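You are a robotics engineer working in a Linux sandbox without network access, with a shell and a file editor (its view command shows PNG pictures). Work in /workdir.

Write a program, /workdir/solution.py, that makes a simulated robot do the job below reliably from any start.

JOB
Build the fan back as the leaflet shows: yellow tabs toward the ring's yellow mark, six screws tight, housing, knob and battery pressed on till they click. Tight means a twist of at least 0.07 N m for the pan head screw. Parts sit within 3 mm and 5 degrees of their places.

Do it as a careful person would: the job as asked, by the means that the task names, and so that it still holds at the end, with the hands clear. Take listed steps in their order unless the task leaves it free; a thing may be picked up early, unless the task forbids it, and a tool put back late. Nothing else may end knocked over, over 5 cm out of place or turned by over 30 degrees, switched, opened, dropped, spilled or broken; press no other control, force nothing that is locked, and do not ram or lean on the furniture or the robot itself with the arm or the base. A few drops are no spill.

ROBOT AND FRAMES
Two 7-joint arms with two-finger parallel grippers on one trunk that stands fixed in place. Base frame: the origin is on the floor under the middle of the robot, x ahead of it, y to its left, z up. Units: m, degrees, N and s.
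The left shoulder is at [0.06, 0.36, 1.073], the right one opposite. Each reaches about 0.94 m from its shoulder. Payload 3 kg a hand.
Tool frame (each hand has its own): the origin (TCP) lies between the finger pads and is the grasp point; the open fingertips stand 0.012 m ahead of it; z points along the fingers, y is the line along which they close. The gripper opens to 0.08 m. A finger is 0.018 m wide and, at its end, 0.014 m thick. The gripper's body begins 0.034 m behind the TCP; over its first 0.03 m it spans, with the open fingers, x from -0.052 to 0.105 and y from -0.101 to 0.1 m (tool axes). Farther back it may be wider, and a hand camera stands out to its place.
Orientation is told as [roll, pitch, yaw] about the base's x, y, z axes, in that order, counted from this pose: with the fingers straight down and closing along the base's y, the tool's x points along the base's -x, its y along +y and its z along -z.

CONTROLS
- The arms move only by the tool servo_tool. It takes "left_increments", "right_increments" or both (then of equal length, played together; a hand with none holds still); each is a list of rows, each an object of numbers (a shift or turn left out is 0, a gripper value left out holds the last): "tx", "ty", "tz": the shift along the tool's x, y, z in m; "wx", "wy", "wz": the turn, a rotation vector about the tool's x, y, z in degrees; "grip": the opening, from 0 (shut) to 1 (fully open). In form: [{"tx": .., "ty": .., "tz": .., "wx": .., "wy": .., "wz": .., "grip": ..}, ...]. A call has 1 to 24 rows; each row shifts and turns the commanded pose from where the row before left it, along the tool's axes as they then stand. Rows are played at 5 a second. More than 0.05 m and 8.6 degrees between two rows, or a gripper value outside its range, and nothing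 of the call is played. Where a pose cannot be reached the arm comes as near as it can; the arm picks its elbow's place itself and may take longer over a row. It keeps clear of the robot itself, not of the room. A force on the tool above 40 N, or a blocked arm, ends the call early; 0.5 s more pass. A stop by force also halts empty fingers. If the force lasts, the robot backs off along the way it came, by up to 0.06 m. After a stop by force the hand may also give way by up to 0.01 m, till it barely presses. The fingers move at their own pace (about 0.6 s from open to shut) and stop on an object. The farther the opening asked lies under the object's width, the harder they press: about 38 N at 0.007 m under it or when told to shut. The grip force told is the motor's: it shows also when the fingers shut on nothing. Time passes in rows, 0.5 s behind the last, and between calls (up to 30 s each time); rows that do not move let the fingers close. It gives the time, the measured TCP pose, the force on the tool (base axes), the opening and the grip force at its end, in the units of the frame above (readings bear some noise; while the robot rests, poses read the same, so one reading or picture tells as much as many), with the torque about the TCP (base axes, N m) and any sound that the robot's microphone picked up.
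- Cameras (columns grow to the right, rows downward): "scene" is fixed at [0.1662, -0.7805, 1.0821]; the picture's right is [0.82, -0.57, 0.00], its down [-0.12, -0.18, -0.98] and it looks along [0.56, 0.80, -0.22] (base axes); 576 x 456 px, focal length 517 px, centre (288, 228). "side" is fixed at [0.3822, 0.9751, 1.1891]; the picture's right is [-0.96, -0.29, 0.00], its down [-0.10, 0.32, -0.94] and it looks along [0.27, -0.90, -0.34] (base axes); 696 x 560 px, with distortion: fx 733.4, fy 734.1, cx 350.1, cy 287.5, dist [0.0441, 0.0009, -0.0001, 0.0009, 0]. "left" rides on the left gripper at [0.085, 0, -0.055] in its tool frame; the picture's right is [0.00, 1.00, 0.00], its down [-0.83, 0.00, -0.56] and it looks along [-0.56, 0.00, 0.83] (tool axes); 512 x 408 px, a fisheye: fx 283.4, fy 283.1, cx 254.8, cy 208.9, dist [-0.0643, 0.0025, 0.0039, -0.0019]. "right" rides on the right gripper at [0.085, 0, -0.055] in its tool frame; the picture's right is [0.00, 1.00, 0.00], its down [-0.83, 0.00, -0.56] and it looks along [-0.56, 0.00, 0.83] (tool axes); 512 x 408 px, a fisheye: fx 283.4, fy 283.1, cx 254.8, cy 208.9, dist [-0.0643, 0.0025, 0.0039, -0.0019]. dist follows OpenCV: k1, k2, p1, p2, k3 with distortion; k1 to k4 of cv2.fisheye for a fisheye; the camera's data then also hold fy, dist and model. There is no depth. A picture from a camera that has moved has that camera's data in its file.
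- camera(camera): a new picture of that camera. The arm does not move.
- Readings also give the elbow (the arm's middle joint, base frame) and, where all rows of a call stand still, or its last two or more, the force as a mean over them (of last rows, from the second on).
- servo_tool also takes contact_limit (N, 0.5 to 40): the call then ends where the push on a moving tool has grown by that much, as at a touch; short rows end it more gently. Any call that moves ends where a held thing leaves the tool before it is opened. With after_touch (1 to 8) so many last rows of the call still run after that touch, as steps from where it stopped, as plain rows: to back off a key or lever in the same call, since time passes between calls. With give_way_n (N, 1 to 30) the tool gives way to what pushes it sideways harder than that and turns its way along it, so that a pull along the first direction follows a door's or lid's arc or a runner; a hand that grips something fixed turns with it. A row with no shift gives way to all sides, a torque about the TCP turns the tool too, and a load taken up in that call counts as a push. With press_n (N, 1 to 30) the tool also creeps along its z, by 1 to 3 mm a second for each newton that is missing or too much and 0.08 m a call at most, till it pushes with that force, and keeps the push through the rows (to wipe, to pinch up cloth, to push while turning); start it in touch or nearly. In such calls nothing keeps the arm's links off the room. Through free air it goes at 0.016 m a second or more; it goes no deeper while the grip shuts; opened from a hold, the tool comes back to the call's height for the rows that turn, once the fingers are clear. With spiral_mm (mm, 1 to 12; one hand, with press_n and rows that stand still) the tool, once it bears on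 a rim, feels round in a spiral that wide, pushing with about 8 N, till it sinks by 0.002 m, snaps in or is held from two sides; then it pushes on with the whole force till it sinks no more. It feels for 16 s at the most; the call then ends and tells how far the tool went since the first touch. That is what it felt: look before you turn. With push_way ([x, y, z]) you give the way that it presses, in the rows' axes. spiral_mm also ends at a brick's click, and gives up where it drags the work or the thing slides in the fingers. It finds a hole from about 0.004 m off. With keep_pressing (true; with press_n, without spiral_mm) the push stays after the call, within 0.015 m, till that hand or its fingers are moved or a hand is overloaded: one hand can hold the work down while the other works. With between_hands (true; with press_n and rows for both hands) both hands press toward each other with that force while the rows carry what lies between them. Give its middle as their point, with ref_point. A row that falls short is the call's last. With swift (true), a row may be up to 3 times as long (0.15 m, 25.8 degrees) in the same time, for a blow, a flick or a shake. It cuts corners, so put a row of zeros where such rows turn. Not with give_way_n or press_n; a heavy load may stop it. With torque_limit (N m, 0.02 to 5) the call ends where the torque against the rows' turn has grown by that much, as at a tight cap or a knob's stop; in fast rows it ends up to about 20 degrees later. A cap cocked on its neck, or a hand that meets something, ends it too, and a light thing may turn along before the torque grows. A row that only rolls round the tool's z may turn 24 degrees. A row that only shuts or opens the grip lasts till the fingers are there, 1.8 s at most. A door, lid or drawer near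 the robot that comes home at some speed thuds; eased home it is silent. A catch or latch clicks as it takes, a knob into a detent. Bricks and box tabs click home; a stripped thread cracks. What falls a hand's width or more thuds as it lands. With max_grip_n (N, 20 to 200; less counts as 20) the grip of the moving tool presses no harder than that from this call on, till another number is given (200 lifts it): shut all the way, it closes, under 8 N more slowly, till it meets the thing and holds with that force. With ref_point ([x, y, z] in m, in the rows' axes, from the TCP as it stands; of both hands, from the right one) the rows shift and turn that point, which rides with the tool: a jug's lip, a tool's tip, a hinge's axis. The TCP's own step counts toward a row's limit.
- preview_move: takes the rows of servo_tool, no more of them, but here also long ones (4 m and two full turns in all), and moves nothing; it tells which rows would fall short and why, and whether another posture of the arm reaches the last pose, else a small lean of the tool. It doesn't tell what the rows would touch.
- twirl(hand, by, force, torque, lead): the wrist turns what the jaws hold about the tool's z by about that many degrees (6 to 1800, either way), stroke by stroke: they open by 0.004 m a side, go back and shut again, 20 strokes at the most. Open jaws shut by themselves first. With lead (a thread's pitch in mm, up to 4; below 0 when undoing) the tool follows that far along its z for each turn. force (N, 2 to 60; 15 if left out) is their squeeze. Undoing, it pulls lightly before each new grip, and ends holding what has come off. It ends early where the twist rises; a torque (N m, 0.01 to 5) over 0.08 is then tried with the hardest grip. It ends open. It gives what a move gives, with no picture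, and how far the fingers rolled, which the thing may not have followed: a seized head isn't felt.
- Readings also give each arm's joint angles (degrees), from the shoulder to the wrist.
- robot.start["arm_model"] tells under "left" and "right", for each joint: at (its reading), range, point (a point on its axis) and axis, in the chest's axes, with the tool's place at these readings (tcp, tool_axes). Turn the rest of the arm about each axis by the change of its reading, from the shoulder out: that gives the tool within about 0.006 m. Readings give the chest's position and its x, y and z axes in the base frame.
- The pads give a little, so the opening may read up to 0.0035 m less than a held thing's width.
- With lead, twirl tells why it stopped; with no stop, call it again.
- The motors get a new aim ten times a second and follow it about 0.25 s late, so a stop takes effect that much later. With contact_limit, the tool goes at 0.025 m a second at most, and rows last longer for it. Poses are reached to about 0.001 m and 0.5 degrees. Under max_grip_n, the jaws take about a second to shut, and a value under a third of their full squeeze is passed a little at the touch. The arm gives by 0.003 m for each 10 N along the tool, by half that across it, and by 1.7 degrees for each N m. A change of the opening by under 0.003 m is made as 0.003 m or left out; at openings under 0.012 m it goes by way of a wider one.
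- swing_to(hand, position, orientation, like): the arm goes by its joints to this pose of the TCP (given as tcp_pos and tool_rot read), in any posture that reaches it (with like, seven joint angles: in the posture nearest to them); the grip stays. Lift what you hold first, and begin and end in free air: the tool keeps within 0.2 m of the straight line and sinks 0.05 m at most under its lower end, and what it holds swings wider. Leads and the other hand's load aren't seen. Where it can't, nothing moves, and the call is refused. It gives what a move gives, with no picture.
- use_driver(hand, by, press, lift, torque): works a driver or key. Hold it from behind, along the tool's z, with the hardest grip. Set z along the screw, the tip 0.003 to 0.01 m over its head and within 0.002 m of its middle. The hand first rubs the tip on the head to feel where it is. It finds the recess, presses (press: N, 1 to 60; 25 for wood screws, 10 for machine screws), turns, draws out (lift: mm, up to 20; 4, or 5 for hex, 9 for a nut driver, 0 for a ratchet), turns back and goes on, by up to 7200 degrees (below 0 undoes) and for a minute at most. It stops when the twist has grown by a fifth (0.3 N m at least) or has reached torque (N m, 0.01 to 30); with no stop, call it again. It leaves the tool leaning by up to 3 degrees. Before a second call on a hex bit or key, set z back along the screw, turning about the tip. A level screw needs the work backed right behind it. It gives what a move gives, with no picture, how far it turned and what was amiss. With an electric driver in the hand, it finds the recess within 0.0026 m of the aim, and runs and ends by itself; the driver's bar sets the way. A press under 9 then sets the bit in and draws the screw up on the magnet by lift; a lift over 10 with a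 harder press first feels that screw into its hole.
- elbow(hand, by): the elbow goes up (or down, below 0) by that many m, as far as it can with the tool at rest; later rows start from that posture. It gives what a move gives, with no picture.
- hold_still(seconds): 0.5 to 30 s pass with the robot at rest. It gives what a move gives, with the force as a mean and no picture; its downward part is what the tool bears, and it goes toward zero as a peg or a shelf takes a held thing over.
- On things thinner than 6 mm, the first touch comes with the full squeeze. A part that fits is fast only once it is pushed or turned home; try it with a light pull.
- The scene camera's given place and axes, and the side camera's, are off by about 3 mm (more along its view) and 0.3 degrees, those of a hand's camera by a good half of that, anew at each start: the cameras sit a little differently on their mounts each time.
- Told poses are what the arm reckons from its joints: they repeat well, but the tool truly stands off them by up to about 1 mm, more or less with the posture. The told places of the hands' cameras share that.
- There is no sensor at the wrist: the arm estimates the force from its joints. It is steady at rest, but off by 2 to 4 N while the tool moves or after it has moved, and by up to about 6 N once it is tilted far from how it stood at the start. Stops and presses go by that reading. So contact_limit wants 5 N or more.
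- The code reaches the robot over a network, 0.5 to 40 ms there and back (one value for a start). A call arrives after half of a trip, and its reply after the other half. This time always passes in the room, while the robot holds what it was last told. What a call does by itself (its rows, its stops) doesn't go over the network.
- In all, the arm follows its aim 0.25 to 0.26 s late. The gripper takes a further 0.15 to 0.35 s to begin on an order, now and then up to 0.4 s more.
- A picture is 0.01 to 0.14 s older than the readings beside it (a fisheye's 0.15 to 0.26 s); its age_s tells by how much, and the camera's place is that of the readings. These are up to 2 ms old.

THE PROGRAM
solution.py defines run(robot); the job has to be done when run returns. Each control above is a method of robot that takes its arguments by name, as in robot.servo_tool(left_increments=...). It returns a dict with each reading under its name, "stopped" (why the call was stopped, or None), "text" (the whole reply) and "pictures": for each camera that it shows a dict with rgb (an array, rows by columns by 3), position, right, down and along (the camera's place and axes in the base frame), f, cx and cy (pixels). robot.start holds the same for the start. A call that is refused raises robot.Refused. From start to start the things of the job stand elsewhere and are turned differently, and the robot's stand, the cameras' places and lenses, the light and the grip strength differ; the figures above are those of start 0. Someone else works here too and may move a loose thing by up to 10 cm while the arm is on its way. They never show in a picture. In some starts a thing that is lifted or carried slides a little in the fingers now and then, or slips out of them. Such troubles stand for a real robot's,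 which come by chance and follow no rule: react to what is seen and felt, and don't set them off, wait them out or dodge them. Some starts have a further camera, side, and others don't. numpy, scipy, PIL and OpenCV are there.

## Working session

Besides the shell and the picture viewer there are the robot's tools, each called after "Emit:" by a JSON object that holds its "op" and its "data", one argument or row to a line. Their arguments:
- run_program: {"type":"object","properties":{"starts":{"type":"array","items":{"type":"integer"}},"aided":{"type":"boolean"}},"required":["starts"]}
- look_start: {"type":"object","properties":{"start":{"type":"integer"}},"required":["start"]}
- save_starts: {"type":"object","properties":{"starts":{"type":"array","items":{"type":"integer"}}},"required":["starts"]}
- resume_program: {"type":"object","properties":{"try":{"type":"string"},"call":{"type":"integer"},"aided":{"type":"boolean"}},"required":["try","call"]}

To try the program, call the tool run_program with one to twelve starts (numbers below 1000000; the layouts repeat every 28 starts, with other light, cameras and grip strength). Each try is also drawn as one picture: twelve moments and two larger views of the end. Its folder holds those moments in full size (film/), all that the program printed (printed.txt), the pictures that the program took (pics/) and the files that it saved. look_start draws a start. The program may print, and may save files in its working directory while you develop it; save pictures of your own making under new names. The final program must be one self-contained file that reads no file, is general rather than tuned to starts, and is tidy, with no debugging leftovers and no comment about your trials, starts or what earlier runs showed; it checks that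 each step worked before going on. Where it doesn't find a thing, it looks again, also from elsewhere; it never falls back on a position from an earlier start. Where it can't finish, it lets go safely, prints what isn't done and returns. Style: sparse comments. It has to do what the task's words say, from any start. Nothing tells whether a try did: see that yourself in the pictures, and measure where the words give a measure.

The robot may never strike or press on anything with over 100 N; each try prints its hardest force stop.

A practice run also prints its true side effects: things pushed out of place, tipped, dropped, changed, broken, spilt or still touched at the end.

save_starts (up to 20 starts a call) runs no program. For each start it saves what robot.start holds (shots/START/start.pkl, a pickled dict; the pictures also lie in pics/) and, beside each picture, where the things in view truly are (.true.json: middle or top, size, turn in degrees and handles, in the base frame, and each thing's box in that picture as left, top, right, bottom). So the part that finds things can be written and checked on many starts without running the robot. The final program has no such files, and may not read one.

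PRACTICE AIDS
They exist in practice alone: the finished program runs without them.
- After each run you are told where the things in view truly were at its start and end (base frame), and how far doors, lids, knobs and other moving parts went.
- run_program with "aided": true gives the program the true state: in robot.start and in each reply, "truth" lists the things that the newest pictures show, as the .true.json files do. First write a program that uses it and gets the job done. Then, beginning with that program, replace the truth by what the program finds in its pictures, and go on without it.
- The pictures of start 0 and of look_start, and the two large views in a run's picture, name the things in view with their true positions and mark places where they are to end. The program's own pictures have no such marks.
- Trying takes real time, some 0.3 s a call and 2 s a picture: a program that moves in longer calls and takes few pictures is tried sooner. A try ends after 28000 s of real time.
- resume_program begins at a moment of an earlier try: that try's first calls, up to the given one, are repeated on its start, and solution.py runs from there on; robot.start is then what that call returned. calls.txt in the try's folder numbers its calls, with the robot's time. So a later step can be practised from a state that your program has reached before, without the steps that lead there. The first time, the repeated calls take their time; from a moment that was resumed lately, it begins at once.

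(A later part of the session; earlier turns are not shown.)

```bash
cd /workdir && cat prog/d_plan.py
```

```text
# `before` and `after` are the tool's pose in the thing's frame before and after the fingers shut.
Grasp = namedtuple('Grasp', 'before after widths opening cost')
Plan = namedtuple('Plan', 'cost hand grasp goal')
NO_PLAN = Plan(np.inf, None, None, None)


def pinch(point, yaw, pitch):
    """The tool's pose over the point, which is in mm, with the lowest edge of the fingers at its height."""
    lean = np.radians(abs(pitch))
    return pose((point + UP * (12.5 * np.cos(lean) + 9 * np.sin(lean))) / 1000, tool_axes(yaw, pitch))


def grasps(point, yaws, pitches, width, opening, cost=0.0, lean=25):
    widths = width / 1000 - 0.0035, width / 1000 + 0.002
    return [Grasp(tool, tool, widths, opening / 1000, cost + (pitch / lean) ** 2)
            for yaw, pitch in product(yaws, pitches) for tool in [pinch(point, yaw, pitch)]]


def head_grasps():
    """Grasps on a standing screw, as deep as the rim of its hole allows."""
    for aside, pitch in product((-4.5, 0, 4.5), (-30, -22, -15, -9, 0, 9, 15, 22, 30)):
        sine = np.sin(np.radians(pitch))
        height = max(11, 9.9 + 9 * abs(sine) + aside * sine)
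        tool = pose(UP * height / 1000, tool_axes(0, pitch)) @ pose((-aside / 1000, 0, -0.0125))
        for yaw in range(0, 360, 15) if height < 13.5 else ():
            yield Grasp(flat((0, 0, 0), yaw) @ tool, tool, (0.005, 0.01), 0.02,
                        abs(aside) / 20 + (pitch / 24) ** 2 + (height - 11) / 8)


GRASPS = {
    'guard': grasps((0, 0, 60), (0, 180), (-20, -10, 0, 10, 20), 36, 60, lean=15)
    + grasps((0, 0, 60), (90, 270), (-20, -10, 0, 10, 20), 44, 66, lean=15),
    'handle': [grasp for y in (0, -20, 20) for grasp in grasps(
        (-11, y, 27), (90, 270), (-32, -22, -12, 0, 12, 22, 32, 42), 12, 32, abs(y) / 20)],
    'housing': grasps((-8, 0, 7), (0, 180), (-30, -20, -10, 0, 10, 20, 30), 55, 74, lean=12)
    + grasps((21, 0, 25), (90, 270), (-24, -12, 0, 12, 24), 64.3, 72, 0.8, 12),
    'knob': [grasp._replace(before=flat((0, 0, 0), yaw) @ grasp.before) for yaw in range(0, 360, 15)
             for grasp in grasps((0, 0, 3), (0,), (-30, -20, -10, 0, 10, 20, 30, 40), 23, 40, lean=12)],
    'battery': grasps((0, 0, 20), (0, 180), (-30, -20, -10, 0, 10, 20, 30, 40), 50.5, 70, lean=12)
    + grasps((0, 0, 20), (90, 270), (-30, -20, -10, 0, 10, 20, 30, 40), 64.5, 80, 0.5, 12),
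    'driver': grasps((0, 0, 181), (0, 180), (-30,), 42, 76, -1.4),
    'standing screw': list(head_grasps()),
    'lying screw': [Grasp(*[inverse(lying_screw(0)) @ pinch((-5.7, 0, 0), 180, 45)] * 2, (0.0065, 0.0095), 0.02, 0)],
}

# Where a thing at rest may be held to shift it: between two points (mm), with the hand's yaw, by how much
# the hand may be askew and rolled, and the width between the pads.
HOLDS = {
    'guard': [((0, 0, 66), (0, 0, 70), 0, 8, 0, 36), ((0, 0, 66), (0, 0, 70), 90, 8, 0, 44)],
    'handle': [((-11, -35, 39), (-11, 35, 39), 90, 28, 28, 12)],
    'housing': [((-30, 0, 17), (30, 0, 17), 0, 10, 8, 55), ((21, -15, 30), (21, 15, 30), 90, 0, 0, 64)],
    'knob': [((0, 0, 9), (0, 0, 14), 0, 90, 12, 23)],
    'battery': [((-20, 0, 36), (20, 0, 36), 0, 14, 10, 51), ((0, -14, 36), (0, 14, 36), 90, 8, 8, 65)],
    'lying screw': [((-2.5, 0, 4.4), (-2.5, 0, 4.4), 0, 90, 7, 6)],
    'inverted screw': [((0, 0, 4), (0, 0, 4), 0, 90, 7, 7)],
}
# Where a fallen part may be held: between two corners (mm), the axis along which the pads close, and the width.
FALLEN_HOLDS = {
    'handle': [((-11, y, 20), (-11, y, 22), 1, 12.4) for y in (-46, 46)],
    'housing': [((-46, 0, 5), (46, 0, 20), 1, 55), ((0, -22, 16.5), (42, 22, 16.5), 2, 33)],
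    'knob': [((0, 0, 6), (0, 0, 12), axis, 23) for axis in (0, 1)],
    'battery': [((0, -17, 13), (0, 17, 32), 0, 64), ((-24, 0, 13), (24, 0, 32), 1, 50),
                ((-22, -15, 22), (22, 15, 22), 2, 44)],
}
HOLDS.update({
    name: [(*apply(RESTS[name], np.divide(corners, 1000)) * 1000, yaw_of(RESTS[name][:, axis:]) - 90, 4, 3, width)
           for *corners, axis, width in holds if abs(RESTS[name][2, axis]) < 0.5]
    for kind, holds in FALLEN_HOLDS.items() for name in attitudes(kind)[1:]})


@lru_cache
def passed_points(kind):
    """The points of a resting thing that the fingers have to pass on their way down."""
    solids = SHAPES['guard'][2:3] if kind == 'guard' else SHAPES[kind.split()[-1]]
    points = apply(RESTS[kind], surface_points(solids, radius_of(solids) / 8 + 0.001))
    return np.vstack([points - UP * drop for drop in (0, 0.005, 0.01)])


def rough_grasp(kind, dice):
    """A grasp that only serves to shift a thing, drawn with twelve dice (-1 to 1); None if it would not hold."""
    first, last, yaw, askew, roll, width = HOLDS[kind][-int(dice[0] > 0)]
    point = (np.add(first, last) + np.subtract(last, first) * dice[9:]) / 2000
    yaw, askew, roll, pitch = yaw + 180 * (dice[1] > 0), askew * dice[2], roll * dice[3], 46 * dice[4]
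    tool = pose(point, turn(UP * (yaw + askew)) @ turn((roll, 0, 0)) @ tool_axes(0, pitch))
    tool = tool @ pose((0.008 * dice[5], 0, -0.0075 + 0.003 * dice[6]))
    x, y, z = apply(inverse(tool), passed_points(kind)).T
    across, meets_palm = y[(np.abs(x) < 0.014) & (np.abs(y) < 0.065) & (z < 0.014)], z[x > -0.056].min() < -0.031
    opening = min(np.ptp(across) + 0.013 * 2.6 ** dice[7], 0.08)
    play = (opening - np.ptp(across)) / 2 - 0.0016
    tool = tool @ pose((0, (across.min() + across.max()) / 2 + play * dice[8], 0))
    lowest = apply(tool, finger_points(opening))[:, 2].min() - 0.0005
    tool = shifted(tool, -UP * (lowest if 'screw' in kind else min(lowest - 0.002, 0)))
    x, y, z = apply(inverse(tool), point)
    margins = np.array([0.008 - abs(x), 0.011 - z, play * (1 - abs(dice[8]))])
    if margins.min() < 0 or meets_palm:
        return None
    cost = (2 * np.exp(-1000 * margins).sum() + (roll / 20) ** 2 + (y / (0.002 if 'handle' in kind else 0.01)) ** 2
            + (askew / 90) ** 2 * {'knob': 0, 'inverted screw': 0, 'lying screw': 2.5}.get(kind, 10))
    if kind == 'lying screw':
        after = inverse(lying_screw(0)) @ pinch((-2, 0, 0), yaw, pitch)
    elif kind == 'inverted screw':
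        after = inverse(lying_screw(0)) @ pinch((-4, 0, 0), *((0, 45) if pitch < 10 else (180, -24)))
    else:
        after = pose(point, turn(UP * yaw) @ turn((roll * (kind == 'handle'), 0, 0)) @ tool_axes(0, pitch))
        after = inverse(RESTS[kind]) @ after @ pose((-x, 0, -z))
    if kind in PARTS or 'screw' in kind:
        cost += (pitch / 50) ** 2 + (length(point[:2]) / 0.035) ** 2
    else:
        cost += tipping(kind, after)[0]
    return Grasp(inverse(RESTS[kind]) @ tool, after, (width / 1000 - 0.004, width / 1000 + 0.012), opening, cost)


def tipping(fallen, tool):
    """The cost of letting a fallen part go from that grasp so that it settles on a better side, and its pose then."""
    kind = fallen.split()[-1]
    frames = grounded(kind, PITCHED_TOOLS @ inverse(tool))
    ups = np.array([RESTS[name][2, :3] @ turn((0, 12 * (name == 'handle'), 0))
                    for name in attitudes(kind) if name != fallen])
    costs = (np.arccos(np.clip(frames[:, 2, :3] @ ups.T, -1, 1)) / 0.3) ** 2
    costs += 5 * np.maximum(RESTS[fallen][2, 2] + 1 - ups[:, 2], 0)
    costs = costs.min(1) + 99 * (apply(frames @ tool, HAND_PROFILE)[..., 2].min(1) < 0)
    return costs.min(), frames[costs.argmin()]


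def any_yaw(frame, step=15):
    return np.array([swivelled(frame, frame[:3, 3], UP * yaw) for yaw in range(0, 360, step)])


def finger_points(*openings):
    return np.concatenate([FINGER_POINTS + np.multiply.outer(opening / 2 - 0.01, np.sign(FINGER_POINTS) * (0, 1, 0))
                           for opening in openings], -2)


FINGER_POINTS = surface_points(finger_solids(0.02), 0.006)
HAND_POINTS = np.vstack([surface_points(HAND_SOLIDS[:4], 0.012), surface_points(HAND_SOLIDS[4:], 0.024)])
HAND_PROFILE = np.array([(-57, 0, -37), (-9.5, 0, 13), (9.5, 0, 13), (117, 0, -42)]) / 1000
PITCHED_TOOLS = np.array([pose(axes=tool_axes(0, pitch)) for pitch in range(-46, 57, 2)])


class Relief:
    """How high the things on the bench stand, each widened by several margins."""
    CELL, CORNER, SIZE = 0.0015, np.array([0.0, -0.85]), np.array([900, 1150])
    MARGINS = (0.0015, 0.0045, 0.009, 0.018)
    LIFTS = (0, 0.015, 0.032, 0.055, 0.085, 0.12, 0.17, 0.23, 0.3)

    def __init__(self, things, floor=BENCH):
        heights = np.full(self.SIZE, floor, np.float32)
        for thing in things:
            frame = thing.pose
            for solid in thing.solids:
                corners = apply(frame, solid.points)
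                cells = self.cells(corners)
                low, high = cells.min(0), cells.max(0) + 1
                x, y = (self.CORNER[i] + np.arange(low[i], high[i]) * self.CELL for i in (0, 1))
                top = np.full(high - low, corners[:, 2].max())
                for a, b, c, d in solid.planes @ inverse(frame):
                    if c > 0.1:
                        top = np.minimum(top, -(a * x[:, None] + b * y + d) / c)
                inside = cv2.fillConvexPoly(np.zeros(top.shape, np.uint8), cv2.convexHull((cells - low)[:, ::-1]), 1)
                patch = heights[low[0]:high[0], low[1]:high[1]]
                patch[:] = np.maximum(patch, top * inside)
        self.layers = [cv2.dilate(heights, cv2.getStructuringElement(
            cv2.MORPH_ELLIPSE, (2 * round(margin / self.CELL) + 1,) * 2)) for margin in self.MARGINS]

    def cells(self, points):
        return np.clip((points[..., :2] - self.CORNER) / self.CELL + 0.5, 0, self.SIZE - 1).astype(np.int32)

    def gaps(self, points):
        """For each margin and each set of points, how high the set stays above everything."""
        x, y = np.moveaxis(self.cells(points), -1, 0)
        return np.array([(points[..., 2] - layer[x, y]).min(-1) for layer in self.layers])

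    def rate(self, hand, tools, *openings):
        """What it costs to bring the hand down to each of the poses; infinite where it can't be done."""
        chain, costs = hand.chain, np.full(len(tools), np.inf)
        live = np.flatnonzero((length(tools[:, :2, 3] - chain.shoulder[:2]) < 0.94) & (tools[:, 2, 2] < -0.55))
        live = live[self.gaps(apply(tools[live], HAND_POINTS[::11]))[0] > 0.002]
        fingers = finger_points(*(np.resize(opening, len(tools))[live] for opening in openings))
        fingers = self.gaps(apply(tools[live], fingers)) < -0.0005
        costs[live], live = (0, 1.0, 0.4, 0.1) @ fingers + np.where(fingers[0], np.inf, 0), live[~fingers[0]]
        body = self.gaps(apply(tools[live], HAND_POINTS)) < np.array([[0.002], [0.003], [0.0045], [0.006]])
        costs[live] += (0, 1.5, 0.6, 0.25) @ body + np.where(body[0], np.inf, 0)
        live = live[~body[0]]
        if len(live):
            (joints, reached), (raised, leaves) = (chain.solve(shifted(tools[live], UP * lift)) for lift in (0, 0.06))
            reached &= leaves & (self.gaps(chain.underside(joints))[3] > 0.01)
            costs[live] += np.where(reached, (chain.strain(joints) + chain.strain(raised)) / 2, np.inf)
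        for miss in hand.misses:
            costs += 2 * ((length((tools - miss)[:, :2, 3]) < 0.015) & (angle_between(tools, miss) < 20))
        wrists = apply(tools, (0, 0, -0.25))[:, :2]
        room = np.minimum(wrists[:, 0] - 0.1, length(wrists - chain.shoulder[:2] * (1, -1)) - 0.22)
        costs += np.where(room > 0, 30 * np.maximum(0.09 - room, 0), np.inf)
        return costs + 12 * np.maximum(np.abs(tools[:, 1, 3] - chain.shoulder[1]) - 0.6, 0)

    def rate_grasps(self, hand, frames, choices, placing=False):
        """Costs of taking a thing from each frame (rows), or of leaving it there, by each grasp (columns)."""
        keys = [(*grasp.after.flat, release_of(grasp)) if placing else (*grasp.before.flat, grasp.opening)
                for grasp in choices]
        keys, columns = np.unique(keys, axis=0, return_inverse=True)
        tools = frames[:, None] @ keys[:, :16].reshape(-1, 4, 4)
        return self.rate(hand, tools.reshape(-1, 4, 4), keys[:, 16]).reshape(len(frames), -1)[:, columns.ravel()]

    def misfit(self, hand, tools, *openings):
        """How badly the hand would run into things in each of the poses; infinite where they are out of reach."""
        points = np.concatenate([apply(tools, finger_points(*openings))[:, ::2], apply(tools, HAND_POINTS[::2])], 1)
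        x, y = np.moveaxis(self.cells(points), -1, 0)
        depths = np.clip(self.layers[0][x, y] - points[..., 2], 0, 0.01)
        return np.where(hand.chain.solve(tools)[1], depths.sum(1) * 100, np.inf)

    def passable(self, chain, first, last, points, margin):
        """Whether the arm, with those points of the tool, can swing from one posture to the other."""
        joints = np.linspace(first, last, int(np.abs(last - first).max() / 3) + 3)
        tools = chain.forward(joints)[0]
        places = tools[:, :3, 3]
        return (length(places - np.linspace(places[0], places[-1], len(places))).max() < 0.17
                and places[:, 2].min() > places[[0, -1], 2].min() - 0.04
                and self.gaps(apply(tools, points))[margin].min() > 0.012
                and self.gaps(chain.underside(joints))[3].min() > 0.01)

    def route(self, hand, goal, points):
        """Poses, each with its posture, that lead from above where the hand is to above the goal."""
        chain, ends = hand.chain, []
        postures = hand.reading('joint angles'), chain.solve(goal[None])[0][0]
        for tool, near in zip((hand.aim, goal), postures):
            tools = np.array([shifted(tool, UP * lift) for lift in self.LIFTS])
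            joints, reached = chain.solve(tools, 0, near)
            ends.append(list(zip(tools, joints))[:1 + np.argmin([*reached[1:], False])])
        raised = np.array([(q[0], 0, 0, 100, 0, 80, q[6]) for q in (postures[0], np.mean(postures, 0), postures[1])])
        raised = list(zip(chain.forward(raised)[0], raised))
        pairs = sorted(product(*ends), key=lambda pair: pair[0][0][2, 3] + pair[1][0][2, 3])
        routes = [[first, *via, last] for via in ([], raised[1:2], raised) for first, last in pairs]
        aside = np.random.default_rng(0).normal(np.mean(postures, 0), 14, (400, 7)).clip(*chain.limits.T)
        routes += [[ends[0][-1], via, ends[1][-1]] for via in zip(chain.forward(aside)[0], aside)]
        for margin, route in product((3, 1), routes) if self.gaps(apply(goal, points))[0] > -0.003 else ():
            if all(self.passable(chain, a, b, points, margin) for (_, a), (_, b) in pairwise(route)):
                return route
        raise NoRoom(f'there is no way for the {hand.side} arm')


def release_of(grasp):
    return min(grasp.opening, grasp.widths[1] + 0.009)
```

```bash
cd /workdir && cat prog/e_work.py
```

```text
PARKING = {'left': pose((0.32, 0.58, 1.15), tool_axes(0)), 'right': pose((0.32, -0.58, 1.15), tool_axes(0))}
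BAR = (-0.011, 0, 0.04)
ABOUT_BAR = swivelled(np.eye(4), BAR, UP * 180)

# Rounds of pictures: the hand, its camera's x and y from the middle of the search, the tool's yaw and pitch.
RING_SEARCH = [
    [('left', -0.08, 0.2, 0, 10), ('right', -0.08, -0.2, 0, 10), ('right', 0.05, -0.1, 90, 25)],
    [('right', -0.15, -0.4, 0, 15), ('right', 0.2, -0.3, 120, 25),
     ('left', -0.15, 0.4, 0, 15), ('left', 0.2, 0.2, -120, 25)],
]
PART_SEARCH = [
    [('left', -0.05, 0.3, 0, 20), ('left', 0.1, 0.4, -110, 20), ('right', -0.2, -0.4, 0, 15),
     ('right', -0.2, -0.1, 0, 15), ('right', 0, -0.45, 80, 15), ('right', 0, -0.15, 90, 25),
     ('right', 0.15, -0.05, 180, 30), ('right', 0.15, -0.25, 170, 30)],
    [('right', 0.2, -0.5, 130, 25), ('right', 0.02, -0.32, 180, 30), ('right', -0.15, -0.25, 90, 30),
     ('right', -0.1, -0.52, 45, 25), ('right', -0.05, 0, 0, 30), ('left', -0.2, 0.15, 0, 25),
     ('left', 0.15, 0.2, -170, 30)],
]


class Workplace:
    """What is where, and how the hands get about."""

    def __init__(self, robot):
        self.link = Link(robot)
        self.hands = {side: Hand(self.link, side) for side in PARKING}
        self.hand = self.hands['right']
        self.things = {kind: Thing(kind) for kind in ('jig', 'ring', 'block', 'stand', 'driver', *PARTS)}
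        self.screws = []
        self.floor = self.foreign = self.handled = None
        self.random = np.random.default_rng(0)

    def __getitem__(self, name):
        return self.things[name]

    def all_but(self, *these):
        return [thing for thing in (*self.things.values(), *self.screws) if not any(map(thing.rides_on, these))]

    def load(self):
        return next((thing for thing in self.all_but() if thing.carrier is self.hand), None)

    def loose_screws(self):
        return [screw for screw in self.screws if screw.carrier is None]

    def loose_parts(self):
        return [self[name] for name in PARTS if self[name].carrier is None]

    # Moving

    def use(self, hand):
        for other in self.hands.values():
            if other is not hand:
                self.park(other)
        self.hand = hand

    def nearest_hand(self, point):
        """Calls on the hand that is nearest to the point, and tells an easy pose for it there."""
        self.use(min(self.hands.values(), key=lambda hand: length(hand.chain.shoulder - point)))
        return pose(point, tool_axes(self.hand.chain.bearing(pose(point)), -15))

    def park(self, hand):
        if apart(hand.aim, PARKING[hand.side]) > 0.02:
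            self.hand = hand
            self.travel(PARKING[hand.side])

    def bulk(self):
        """Points of the hand and of what it carries, in the tool's frame."""
        held = [apply(inverse(self.hand.pose) @ thing.pose, shape_points(thing.kind)) + (0, 0, sag)
                for thing in self.all_but() if thing.rides_on(self.hand) for sag in (0, 0.01)]
        return np.vstack([HAND_POINTS, finger_points(self.hand.width), *held])

    def travel(self, goal):
        hand = self.hand
        route = Relief(self.all_but(hand), BENCH + 0.037).route(hand, goal, self.bulk())
        note('route', route, goal)
        try:
            hand.follow(route[0][0])
            for tool, joints in route[1:]:
                hand.swing(tool, joints)
            hand.follow(goal, pace=0.018)
        except Setback as setback:
            hand.misses += [goal] * ('left the tool' not in str(setback))
            raise

    def descend(self, tool, points=((0, 0, 0.012),)):
        """Brings the hand over the pose and then carefully down to it."""
        hand = self.hand
        if length((tool - hand.aim)[:2, 3]) < 0.006 and angle_between(tool, hand.aim) < 4:
            hand.follow(at_height(tool, hand.aim[2, 3]))
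        else:
            self.travel(shifted(tool, UP * 0.05))
        for gap, pace, force in ((0.012, 0.005, 11), (0, 0.003, 9)):
            if hand.probe(tool[2, 3] + gap, pace, force):
                hand.misses.append(tool)
                hand.lift(0.03)
                raise Setback('the hand met something on its way down')
            hand.settle(points)

    # Looking

    def overlook(self, centre, side, x, y, yaw, pitch):
        self.use(self.hands[side])
        tool = pose((centre[0] + x, centre[1] + y, BENCH + 0.37), tool_axes(yaw, pitch)) @ pose(-LENS[:3, 3])
        outward = (tool[:3, 3] - self.hand.chain.shoulder) * (1, 1, 0)
        tools = np.array([shifted(tool, outward * (0.55 / length(outward) - 1) * t) for t in np.linspace(0, 1, 20)])
        self.travel(tools[self.hand.chain.solve(tools, spare=8)[1].argmax()])
        self.hand.open_wide()
        return self.hand.picture()

    def tour(self, centre, stops, scatter=0.0):
        for stop in stops:
            with suppress(NoRoom):
                yield self.overlook(self.random.normal(centre, scatter), *stop)

    def look(self, point, near, height=0.14):
        """A picture of the point from that height, with the hand turned as in `near` if that gives a clear view."""
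        hand, load = self.hand, self.load()
        axes = [near[:3, :3]]
        if load is None or load.kind == 'screw':
            axes += [tool_axes(yaw, pitch) for yaw in range(0, 360, 30) for pitch in (-30, -15, 0, 25)]
        tools = np.array([pose(near[:3, 3], turned) for turned in axes])
        eyes = apply(tools, LENS[:3, 3])
        tools[:, 2, 3] += np.maximum(point[2] + height - eyes[:, 2], 0.035 if load else 0.05)
        extra = np.repeat((0, 0.05, 0.11, 0.18), len(tools))
        tools, relief = shifted(np.tile(tools, (4, 1, 1)), np.outer(extra, UP)), Relief(self.all_but(hand))
        sight = point + (apply(tools, LENS[:3, 3]) - point)[:, None] * np.linspace(0.06, 0.9, 30)[:, None]
        costs = np.minimum(relief.rate(hand, tools, hand.width if load else 0.08), 40) / 2
        costs += angle_between(tools, near) / 45 + 8 * (relief.gaps(sight)[1] < 0) + 50 * extra
        if load is self['driver']:
            costs += 30 * (relief.gaps(apply(tools, self.bulk()))[2] < 0.005)
        self.travel(tools[costs.argmin()])
        if load is None:
            hand.open_wide()
        return hand.picture()

    def close_up(self, thing, near):
        corners = apply(thing.pose, shape_points(thing.kind))
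        top = np.append(corners.mean(0)[:2], corners[:, 2].max())
        return self.look(top, near, 0.13 + radius_of(thing.solids) * 0.6)

    def observe(self, thing, near):
        """Looks at a thing and corrects its pose; tells whether it is still about where it was."""
        return self.update(thing, self.close_up(thing, near))

    def update(self, thing, view):
        """Corrects a thing's pose from the view; tells whether it was seen."""
        others = [other for other in self.all_but() if other is not thing]
        if thing.kind == 'screw':
            support = self.support_of(thing)
            if support is self['block']:
                self.update(support, view)
            frame, score = fit_screw(view, apply(thing.pose, (0, 0, 0.012)), support,
                                     [other for other in others if other is not support], thing.attitude)
            seen = score > 0.7
            if seen:
                thing.carrier = self['block'] if attitude('screw', frame) == 'standing screw' else None
        else:
            guesses = [thing.pose] + [thing.pose @ ABOUT_BAR] * (thing.kind == 'handle' and not thing.fallen)
            frame, score = max((fit(thing.solids, guess, [view], sliding(0.005, 4 * (thing.kind != 'knob')), others)
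                                for guess in guesses), key=lambda result: result[1])
            seen = score > 0.42
            if seen and thing.kind == 'battery' and thing.carrier is None and label_is_reversed(view, frame):
                frame = frame @ flat((0, 0, 0), 180)
        note('update', thing, view, frame, score, others)
        if seen:
            thing.put(frame, thing.carrier)
        return seen

    def sight_load(self, view):
        """Corrects the pose of the driver or the handle if it has clearly swung between the pads."""
        load = self.load()
        x, y = load.pose[:3, :2].T
        if load.kind == 'driver':
            motions = [(*x * .005, 0, 0, 0), (*y * .003, 0, 0, 0), (0, 0, 0, *y * 4), (0, 0, 0, *x)]
            frame, score = fit(load.solids, load.pose, [view], motions, pivot=inverse(load.local)[:3, 3])
            swung = apart(frame, load.pose) > 0.011
        else:
            shifts = [(*x * .0012, 0, 0, 0), (*y * .004, 0, 0, 0), (*UP * .001, 0, 0, 0)]
            (frame, score), (_, unswung) = (
                fit(load.solids, load.pose, [view], [(0, 0, 0, *y * most), *shifts], pivot=BAR) for most in (28, 2))
            swung = score > unswung + 0.08
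        note('held', load, view, frame, score, swung)
        if score > 0.42 and swung:
            load.put(frame, self.hand)

    def sight_driver(self, near):
        """Corrects the pose of the driver in its stand."""
        driver, stand = self['driver'], self['stand']
        view = self.look(apply(driver.pose, (0, 0, 0.22)), near, 0.06)
        self.update(stand, view)
        square = levelled(stand.pose @ DRIVER_SEAT, driver.place[2])
        frame, score = fit(driver.solids, square, [view], np.diag([0, 0, 0, 2.5, 2.5, 20])[3:], [stand], UP * 0.03)
        if score < 0.42:
            raise Setback('the driver is not in its stand')
        turned = wrap(yaw_of(frame) - yaw_of(square))
        driver.put(square @ flat((0, 0, 0), turned * (abs(turned) > 3)))

    def supports(self):
        """What a screw may lie on; None is the mat."""
        fan = [self['guard']] * (self['guard'].carrier is self['jig']) + [self['ring']]
        return [None, self['block'], self['jig'], *fan, self['stand']]

    def support_of(self, screw):
        height = apply(screw.pose, (0, 0, 0.013))[2] - 0.004
        return min(self.supports(), key=lambda support: abs(top_of(support) - height))

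    def locate(self, thing, views, centre, half, floor=BENCH):
        if thing.lost:
            thing.put(find(thing.kind.replace('stand', 'full stand'), views, centre, half, floor, self.all_but()))

    def find_ring(self, scatter):
        ring, jig, views = self['ring'], self['jig'], []
        for hand in self.hands.values():
            self.hand = hand
            hand.lift(max(BENCH + 0.33 - hand.aim[2, 3], 0))
            hand.open_wide()
            hand.lens_shift = hand.lens_shift + lens_shift(hand.picture())
            views.append(hand.picture())
        for stops in RING_SEARCH:
            views += self.tour((0.62, 0.05), stops, scatter)
            self.locate(ring, views, (0.62, 0.05), (0.45, 0.5), BENCH + 0.012)
            if not ring.lost:
                view = self.sight_ring()
                jig.put(at_height(ring.pose, BENCH))
                self.update(jig, view)
                return
        raise Setback('the ring is not to be seen')

    def sight_ring(self):
        view = self.overlook(self['ring'].place, 'left', -0.05, 0, 0, 10)
        self.update(self['ring'], view)
        return view

    def survey(self, scatter=0.0):
        """Finds anew everything that lies loose, and the first time also what stands fixed."""
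        if self['jig'].lost:
            self.find_ring(scatter)
        for part in self.loose_parts():
            part.put(NOWHERE)
        self.screws = [screw for screw in self.screws if screw.carrier]
        middle, views = self['jig'].place[:2], []
        left, right, whole = (middle + (0, 0.3), (0.35, 0.4)), (middle - (0, 0.3), (0.35, 0.35)), (middle, (0.35, 0.65))
        for again, stops in enumerate(PART_SEARCH):
            views += self.tour(middle, stops, scatter)
            for name in ('stand', 'block', *PARTS):
                self.locate(self[name], views, *(whole if again else left if name == 'guard' else right))
            if self['driver'].lost and not self['stand'].lost:
                self['driver'].put(self['stand'].pose @ DRIVER_SEAT)
            for part in self.loose_parts():
                if part.lost and again:
                    spots = stray_spots(part.kind, views, middle + (0.04, 0), (0.245, 0.56), self.all_but(part))
                    any(self.examine(part, spot, views) for spot in spots)
                elif part is self.handled and not part.lost:
                    self.examine(part, apply(part.pose, middle_of(part.kind)), views)
            missing = [thing.kind for thing in self.all_but() if thing.lost]
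            if not missing:
                self.map_floor(views)
                self.find_screws(views, *whole)
                if len(self.screws) == 6:
                    return
        if missing:
            raise Setback(f'not to be seen: {", ".join(missing)}')

    def examine(self, part, spot, views=()):
        """Looks from three sides at a part that may lie in any attitude; tells whether it was found."""
        bearing, close_ups = tool_angles(self.nearest_hand(spot))[2], []
        for yaw in (-80, 0, 80):
            near = pose(spot, tool_axes(bearing + yaw, 10))
            with suppress(NoRoom):
                close_ups.append(self.look(spot, near, 0.17 + radius_of(part.solids) / 2))
        if not close_ups:
            return False
        frame = find_stray(part.kind, list(views), close_ups, spot, self.all_but(part), self.random)
        note('examined', part, frame)
        if frame is not NOWHERE:
            part.put(frame)
        return frame is not NOWHERE

    def map_floor(self, views):
        if self.floor is None:
            self.floor = plane_points(self['jig'].place, (0.45, 0.7), 0.005, BENCH)
            self.foreign = off_mat(views, self.floor, self.all_but())
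            wedges = backdrop(self.floor, self.foreign, self['jig'].place[0] + 0.16)
            self.things['backdrop'] = Thing('backdrop', np.eye(4), wedges)

    def find_screws(self, views, centre, half):
        found = []
        for support in self.supports():
            others = [thing for thing in self.all_but() if thing is not support]
            region = (centre, half) if support is None else (support.place, (radius_of(support.solids),) * 2)
            if len(self.screws) + sum(score > 0.85 for _, score in found) < 6:
                found += [max((fit_screw(view, spot, support, others) for view in best_views(views, spot)),
                              key=lambda result: result[1], default=(None, 0))
                          for spot in screw_spots(views, *region, support, others)[:9]]
        found.sort(key=lambda result: -result[1])
        note('screws', found)
        for frame, score in found:
            if score > 0.6 and len(self.screws) < 6:
                screw = Thing('screw', frame)
                screw.put(frame, self['block'] if attitude('screw', frame) == 'standing screw' else None)
                sure = score > 0.87 and self.support_of(screw) in (None, self['block'])
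                with suppress(NoRoom):
                    if (sure or self.observe(screw, self.nearest_hand(screw.place))) and all(
                            length(apply(screw.pose - other.pose, (0, 0, 0.012))) > 0.005 for other in self.screws):
                        self.screws.append(screw)

    # Choosing grasps

    def plan(self, starts, goals, choices, relief):
        """For each start the cheapest way to take the thing from there to one of the goals."""
        best = [NO_PLAN] * len(starts)
        for hand in self.hands.values() if choices else ():
            leaving = relief.rate_grasps(hand, goals, choices, placing=True)
            usable = np.flatnonzero(np.isfinite(leaving.min(0)))
            if len(usable):
                costs = relief.rate_grasps(hand, starts, [choices[k] for k in usable])
                costs += [leaving[:, k].min() + choices[k].cost + 0.6 * (hand is not self.hand) for k in usable]
                for number, k in enumerate(costs.argmin(1)):
                    if costs[number, k] < best[number].cost:
                        goal = goals[leaving[:, usable[k]].argmin()]
                        best[number] = Plan(costs[number, k], hand, choices[usable[k]], goal)
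        return best

    def free_places(self, thing, relief):
        """For each of some free spots on the mat, the nearest and roomiest first, the poses the thing can rest in."""
        x, y = np.moveaxis(relief.cells(self.floor), -1, 0)
        room = ndimage.distance_transform_edt(relief.layers[0][x, y] < BENCH + 0.001) * 0.005
        room[ndimage.distance_transform_edt(~self.foreign) * 0.005 < max(radius_of(thing.solids), 0.035)] = 0
        costs = length(self.floor - (thing.place + self['block'].place) / 2) - 2.5 * np.minimum(room, 0.09)
        costs[room < radius_of(thing.solids) * 0.8 + 0.02] = np.inf
        for _ in range(30):
            if np.isfinite(costs.min()):
                spot = self.floor.reshape(-1, 3)[costs.argmin()]
                costs[length(self.floor - spot) < 0.04] = np.inf
                places = any_yaw(lying_screw(spot) if thing.kind == 'screw' else pose(spot), 30)
                places = places[relief.gaps(apply(places, shape_points(thing.kind)))[2] > -0.001]
                if len(places):
                    yield places

    def direct(self, thing, goals):
        return self.plan(thing.pose[None], goals, GRASPS.get(thing.attitude), Relief(self.all_but(thing)))[0]

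    def takings(self, thing, others):
        """The best few ways to take the thing in order to shift it. In a tight spot they are bred from near misses."""
        kind, relief, plans = thing.attitude, Relief(others), [NO_PLAN]
        for hand in sorted(self.hands.values(), key=lambda hand: length(hand.chain.shoulder - thing.place)):
            throws = self.random.uniform(-1, 1, (600, 12))
            for survivors in (0, 150, 100, 70, 50, 30, 15, 15):
                drawn = [(grasp, dice) for dice in throws if (grasp := rough_grasp(kind, dice))]
                if not drawn:
                    break
                tools, _, widths, openings, risks = map(np.array, zip(*(grasp for grasp, _ in drawn)))
                trial = hand, thing.pose @ tools, openings, widths[:, 0] + 0.004
                costs = relief.rate(*trial) + risks
                plans += [Plan(cost, hand, grasp, None) for cost, (grasp, _) in zip(costs, drawn)]
                plans = sorted(plans, key=lambda plan: plan.cost)[:8]
                if plans[0].cost < 2.5:
                    return plans
                costs = np.minimum(costs, 8 + risks + relief.misfit(*trial))
                parents = [drawn[k][1] for k in costs.argsort()[:survivors] if costs[k] < np.inf]
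                if parents:
                    throws = self.random.normal(self.random.choice(parents, 1500), 0.08 + survivors / 1200).clip(-1, 1)
                elif survivors:
                    break
                else:
                    throws = self.random.uniform(-1, 1, (6000, 12))
        return plans

    def blockers(self, thing):
        """The loose things that are in the way of a much easier grasp on the thing."""
        loose = [other for other in self.loose_parts() + self.loose_screws() if other is not thing]
        hemmed_in = self.takings(thing, self.all_but(thing))[0]
        freed = self.takings(thing, self.all_but(thing, *loose))[0] if hemmed_in.cost > 3.5 else hemmed_in
        if freed.cost + 2 >= hemmed_in.cost:
            return []
        costs = [Relief(others).rate(freed.hand, thing.pose[None] @ freed.grasp.before, freed.grasp.opening)[0]
                 for others in [[]] + [[other] for other in loose]]
        return [other for other, cost in zip(loose, costs[1:]) if cost > costs[0] + 1]

    def detour(self, thing, goals=None, later=()):
        """A plan to lay the thing where it can be taken again, for one of the goals and with the later things there."""
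        now, then = Relief(self.all_but(thing)), Relief([*self.all_but(thing), *later])
        takings = [plan for plan in self.takings(thing, self.all_but(thing)) if plan.cost < np.inf]
        best = NO_PLAN
        if thing.fallen:
            legs = [self.plan(thing.pose[None], places @ tipping(thing.attitude, grasp.after)[1], [grasp], now)[0]
                    for places in islice(self.free_places(thing, then), 6) for _, _, grasp, _ in takings[:4]]
            return min(legs, key=lambda leg: leg.cost, default=best)
        for number, places in enumerate(self.free_places(thing, then) if takings else ()):
            choices = GRASPS[attitude(thing.kind, places[0])]
            onward = [leg.cost for leg in self.plan(places, places if goals is None else goals, choices, then)]
            if thing.kind == 'screw':
                onward += ndimage.uniform_filter1d(np.minimum(onward, 7), 3, mode='wrap')
            for k in np.argsort(onward)[:3]:
                if onward[k] < best.cost:
                    leg = self.plan(thing.pose[None], places[k:k + 1], [plan.grasp for plan in takings], now)[0]
                    if leg.cost + onward[k] + number / 20 < best.cost:
                        best = leg._replace(cost=leg.cost + onward[k] + number / 20)
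            if best.cost < takings[0].cost + 1.5 + number / 4:
                break
        return best
```

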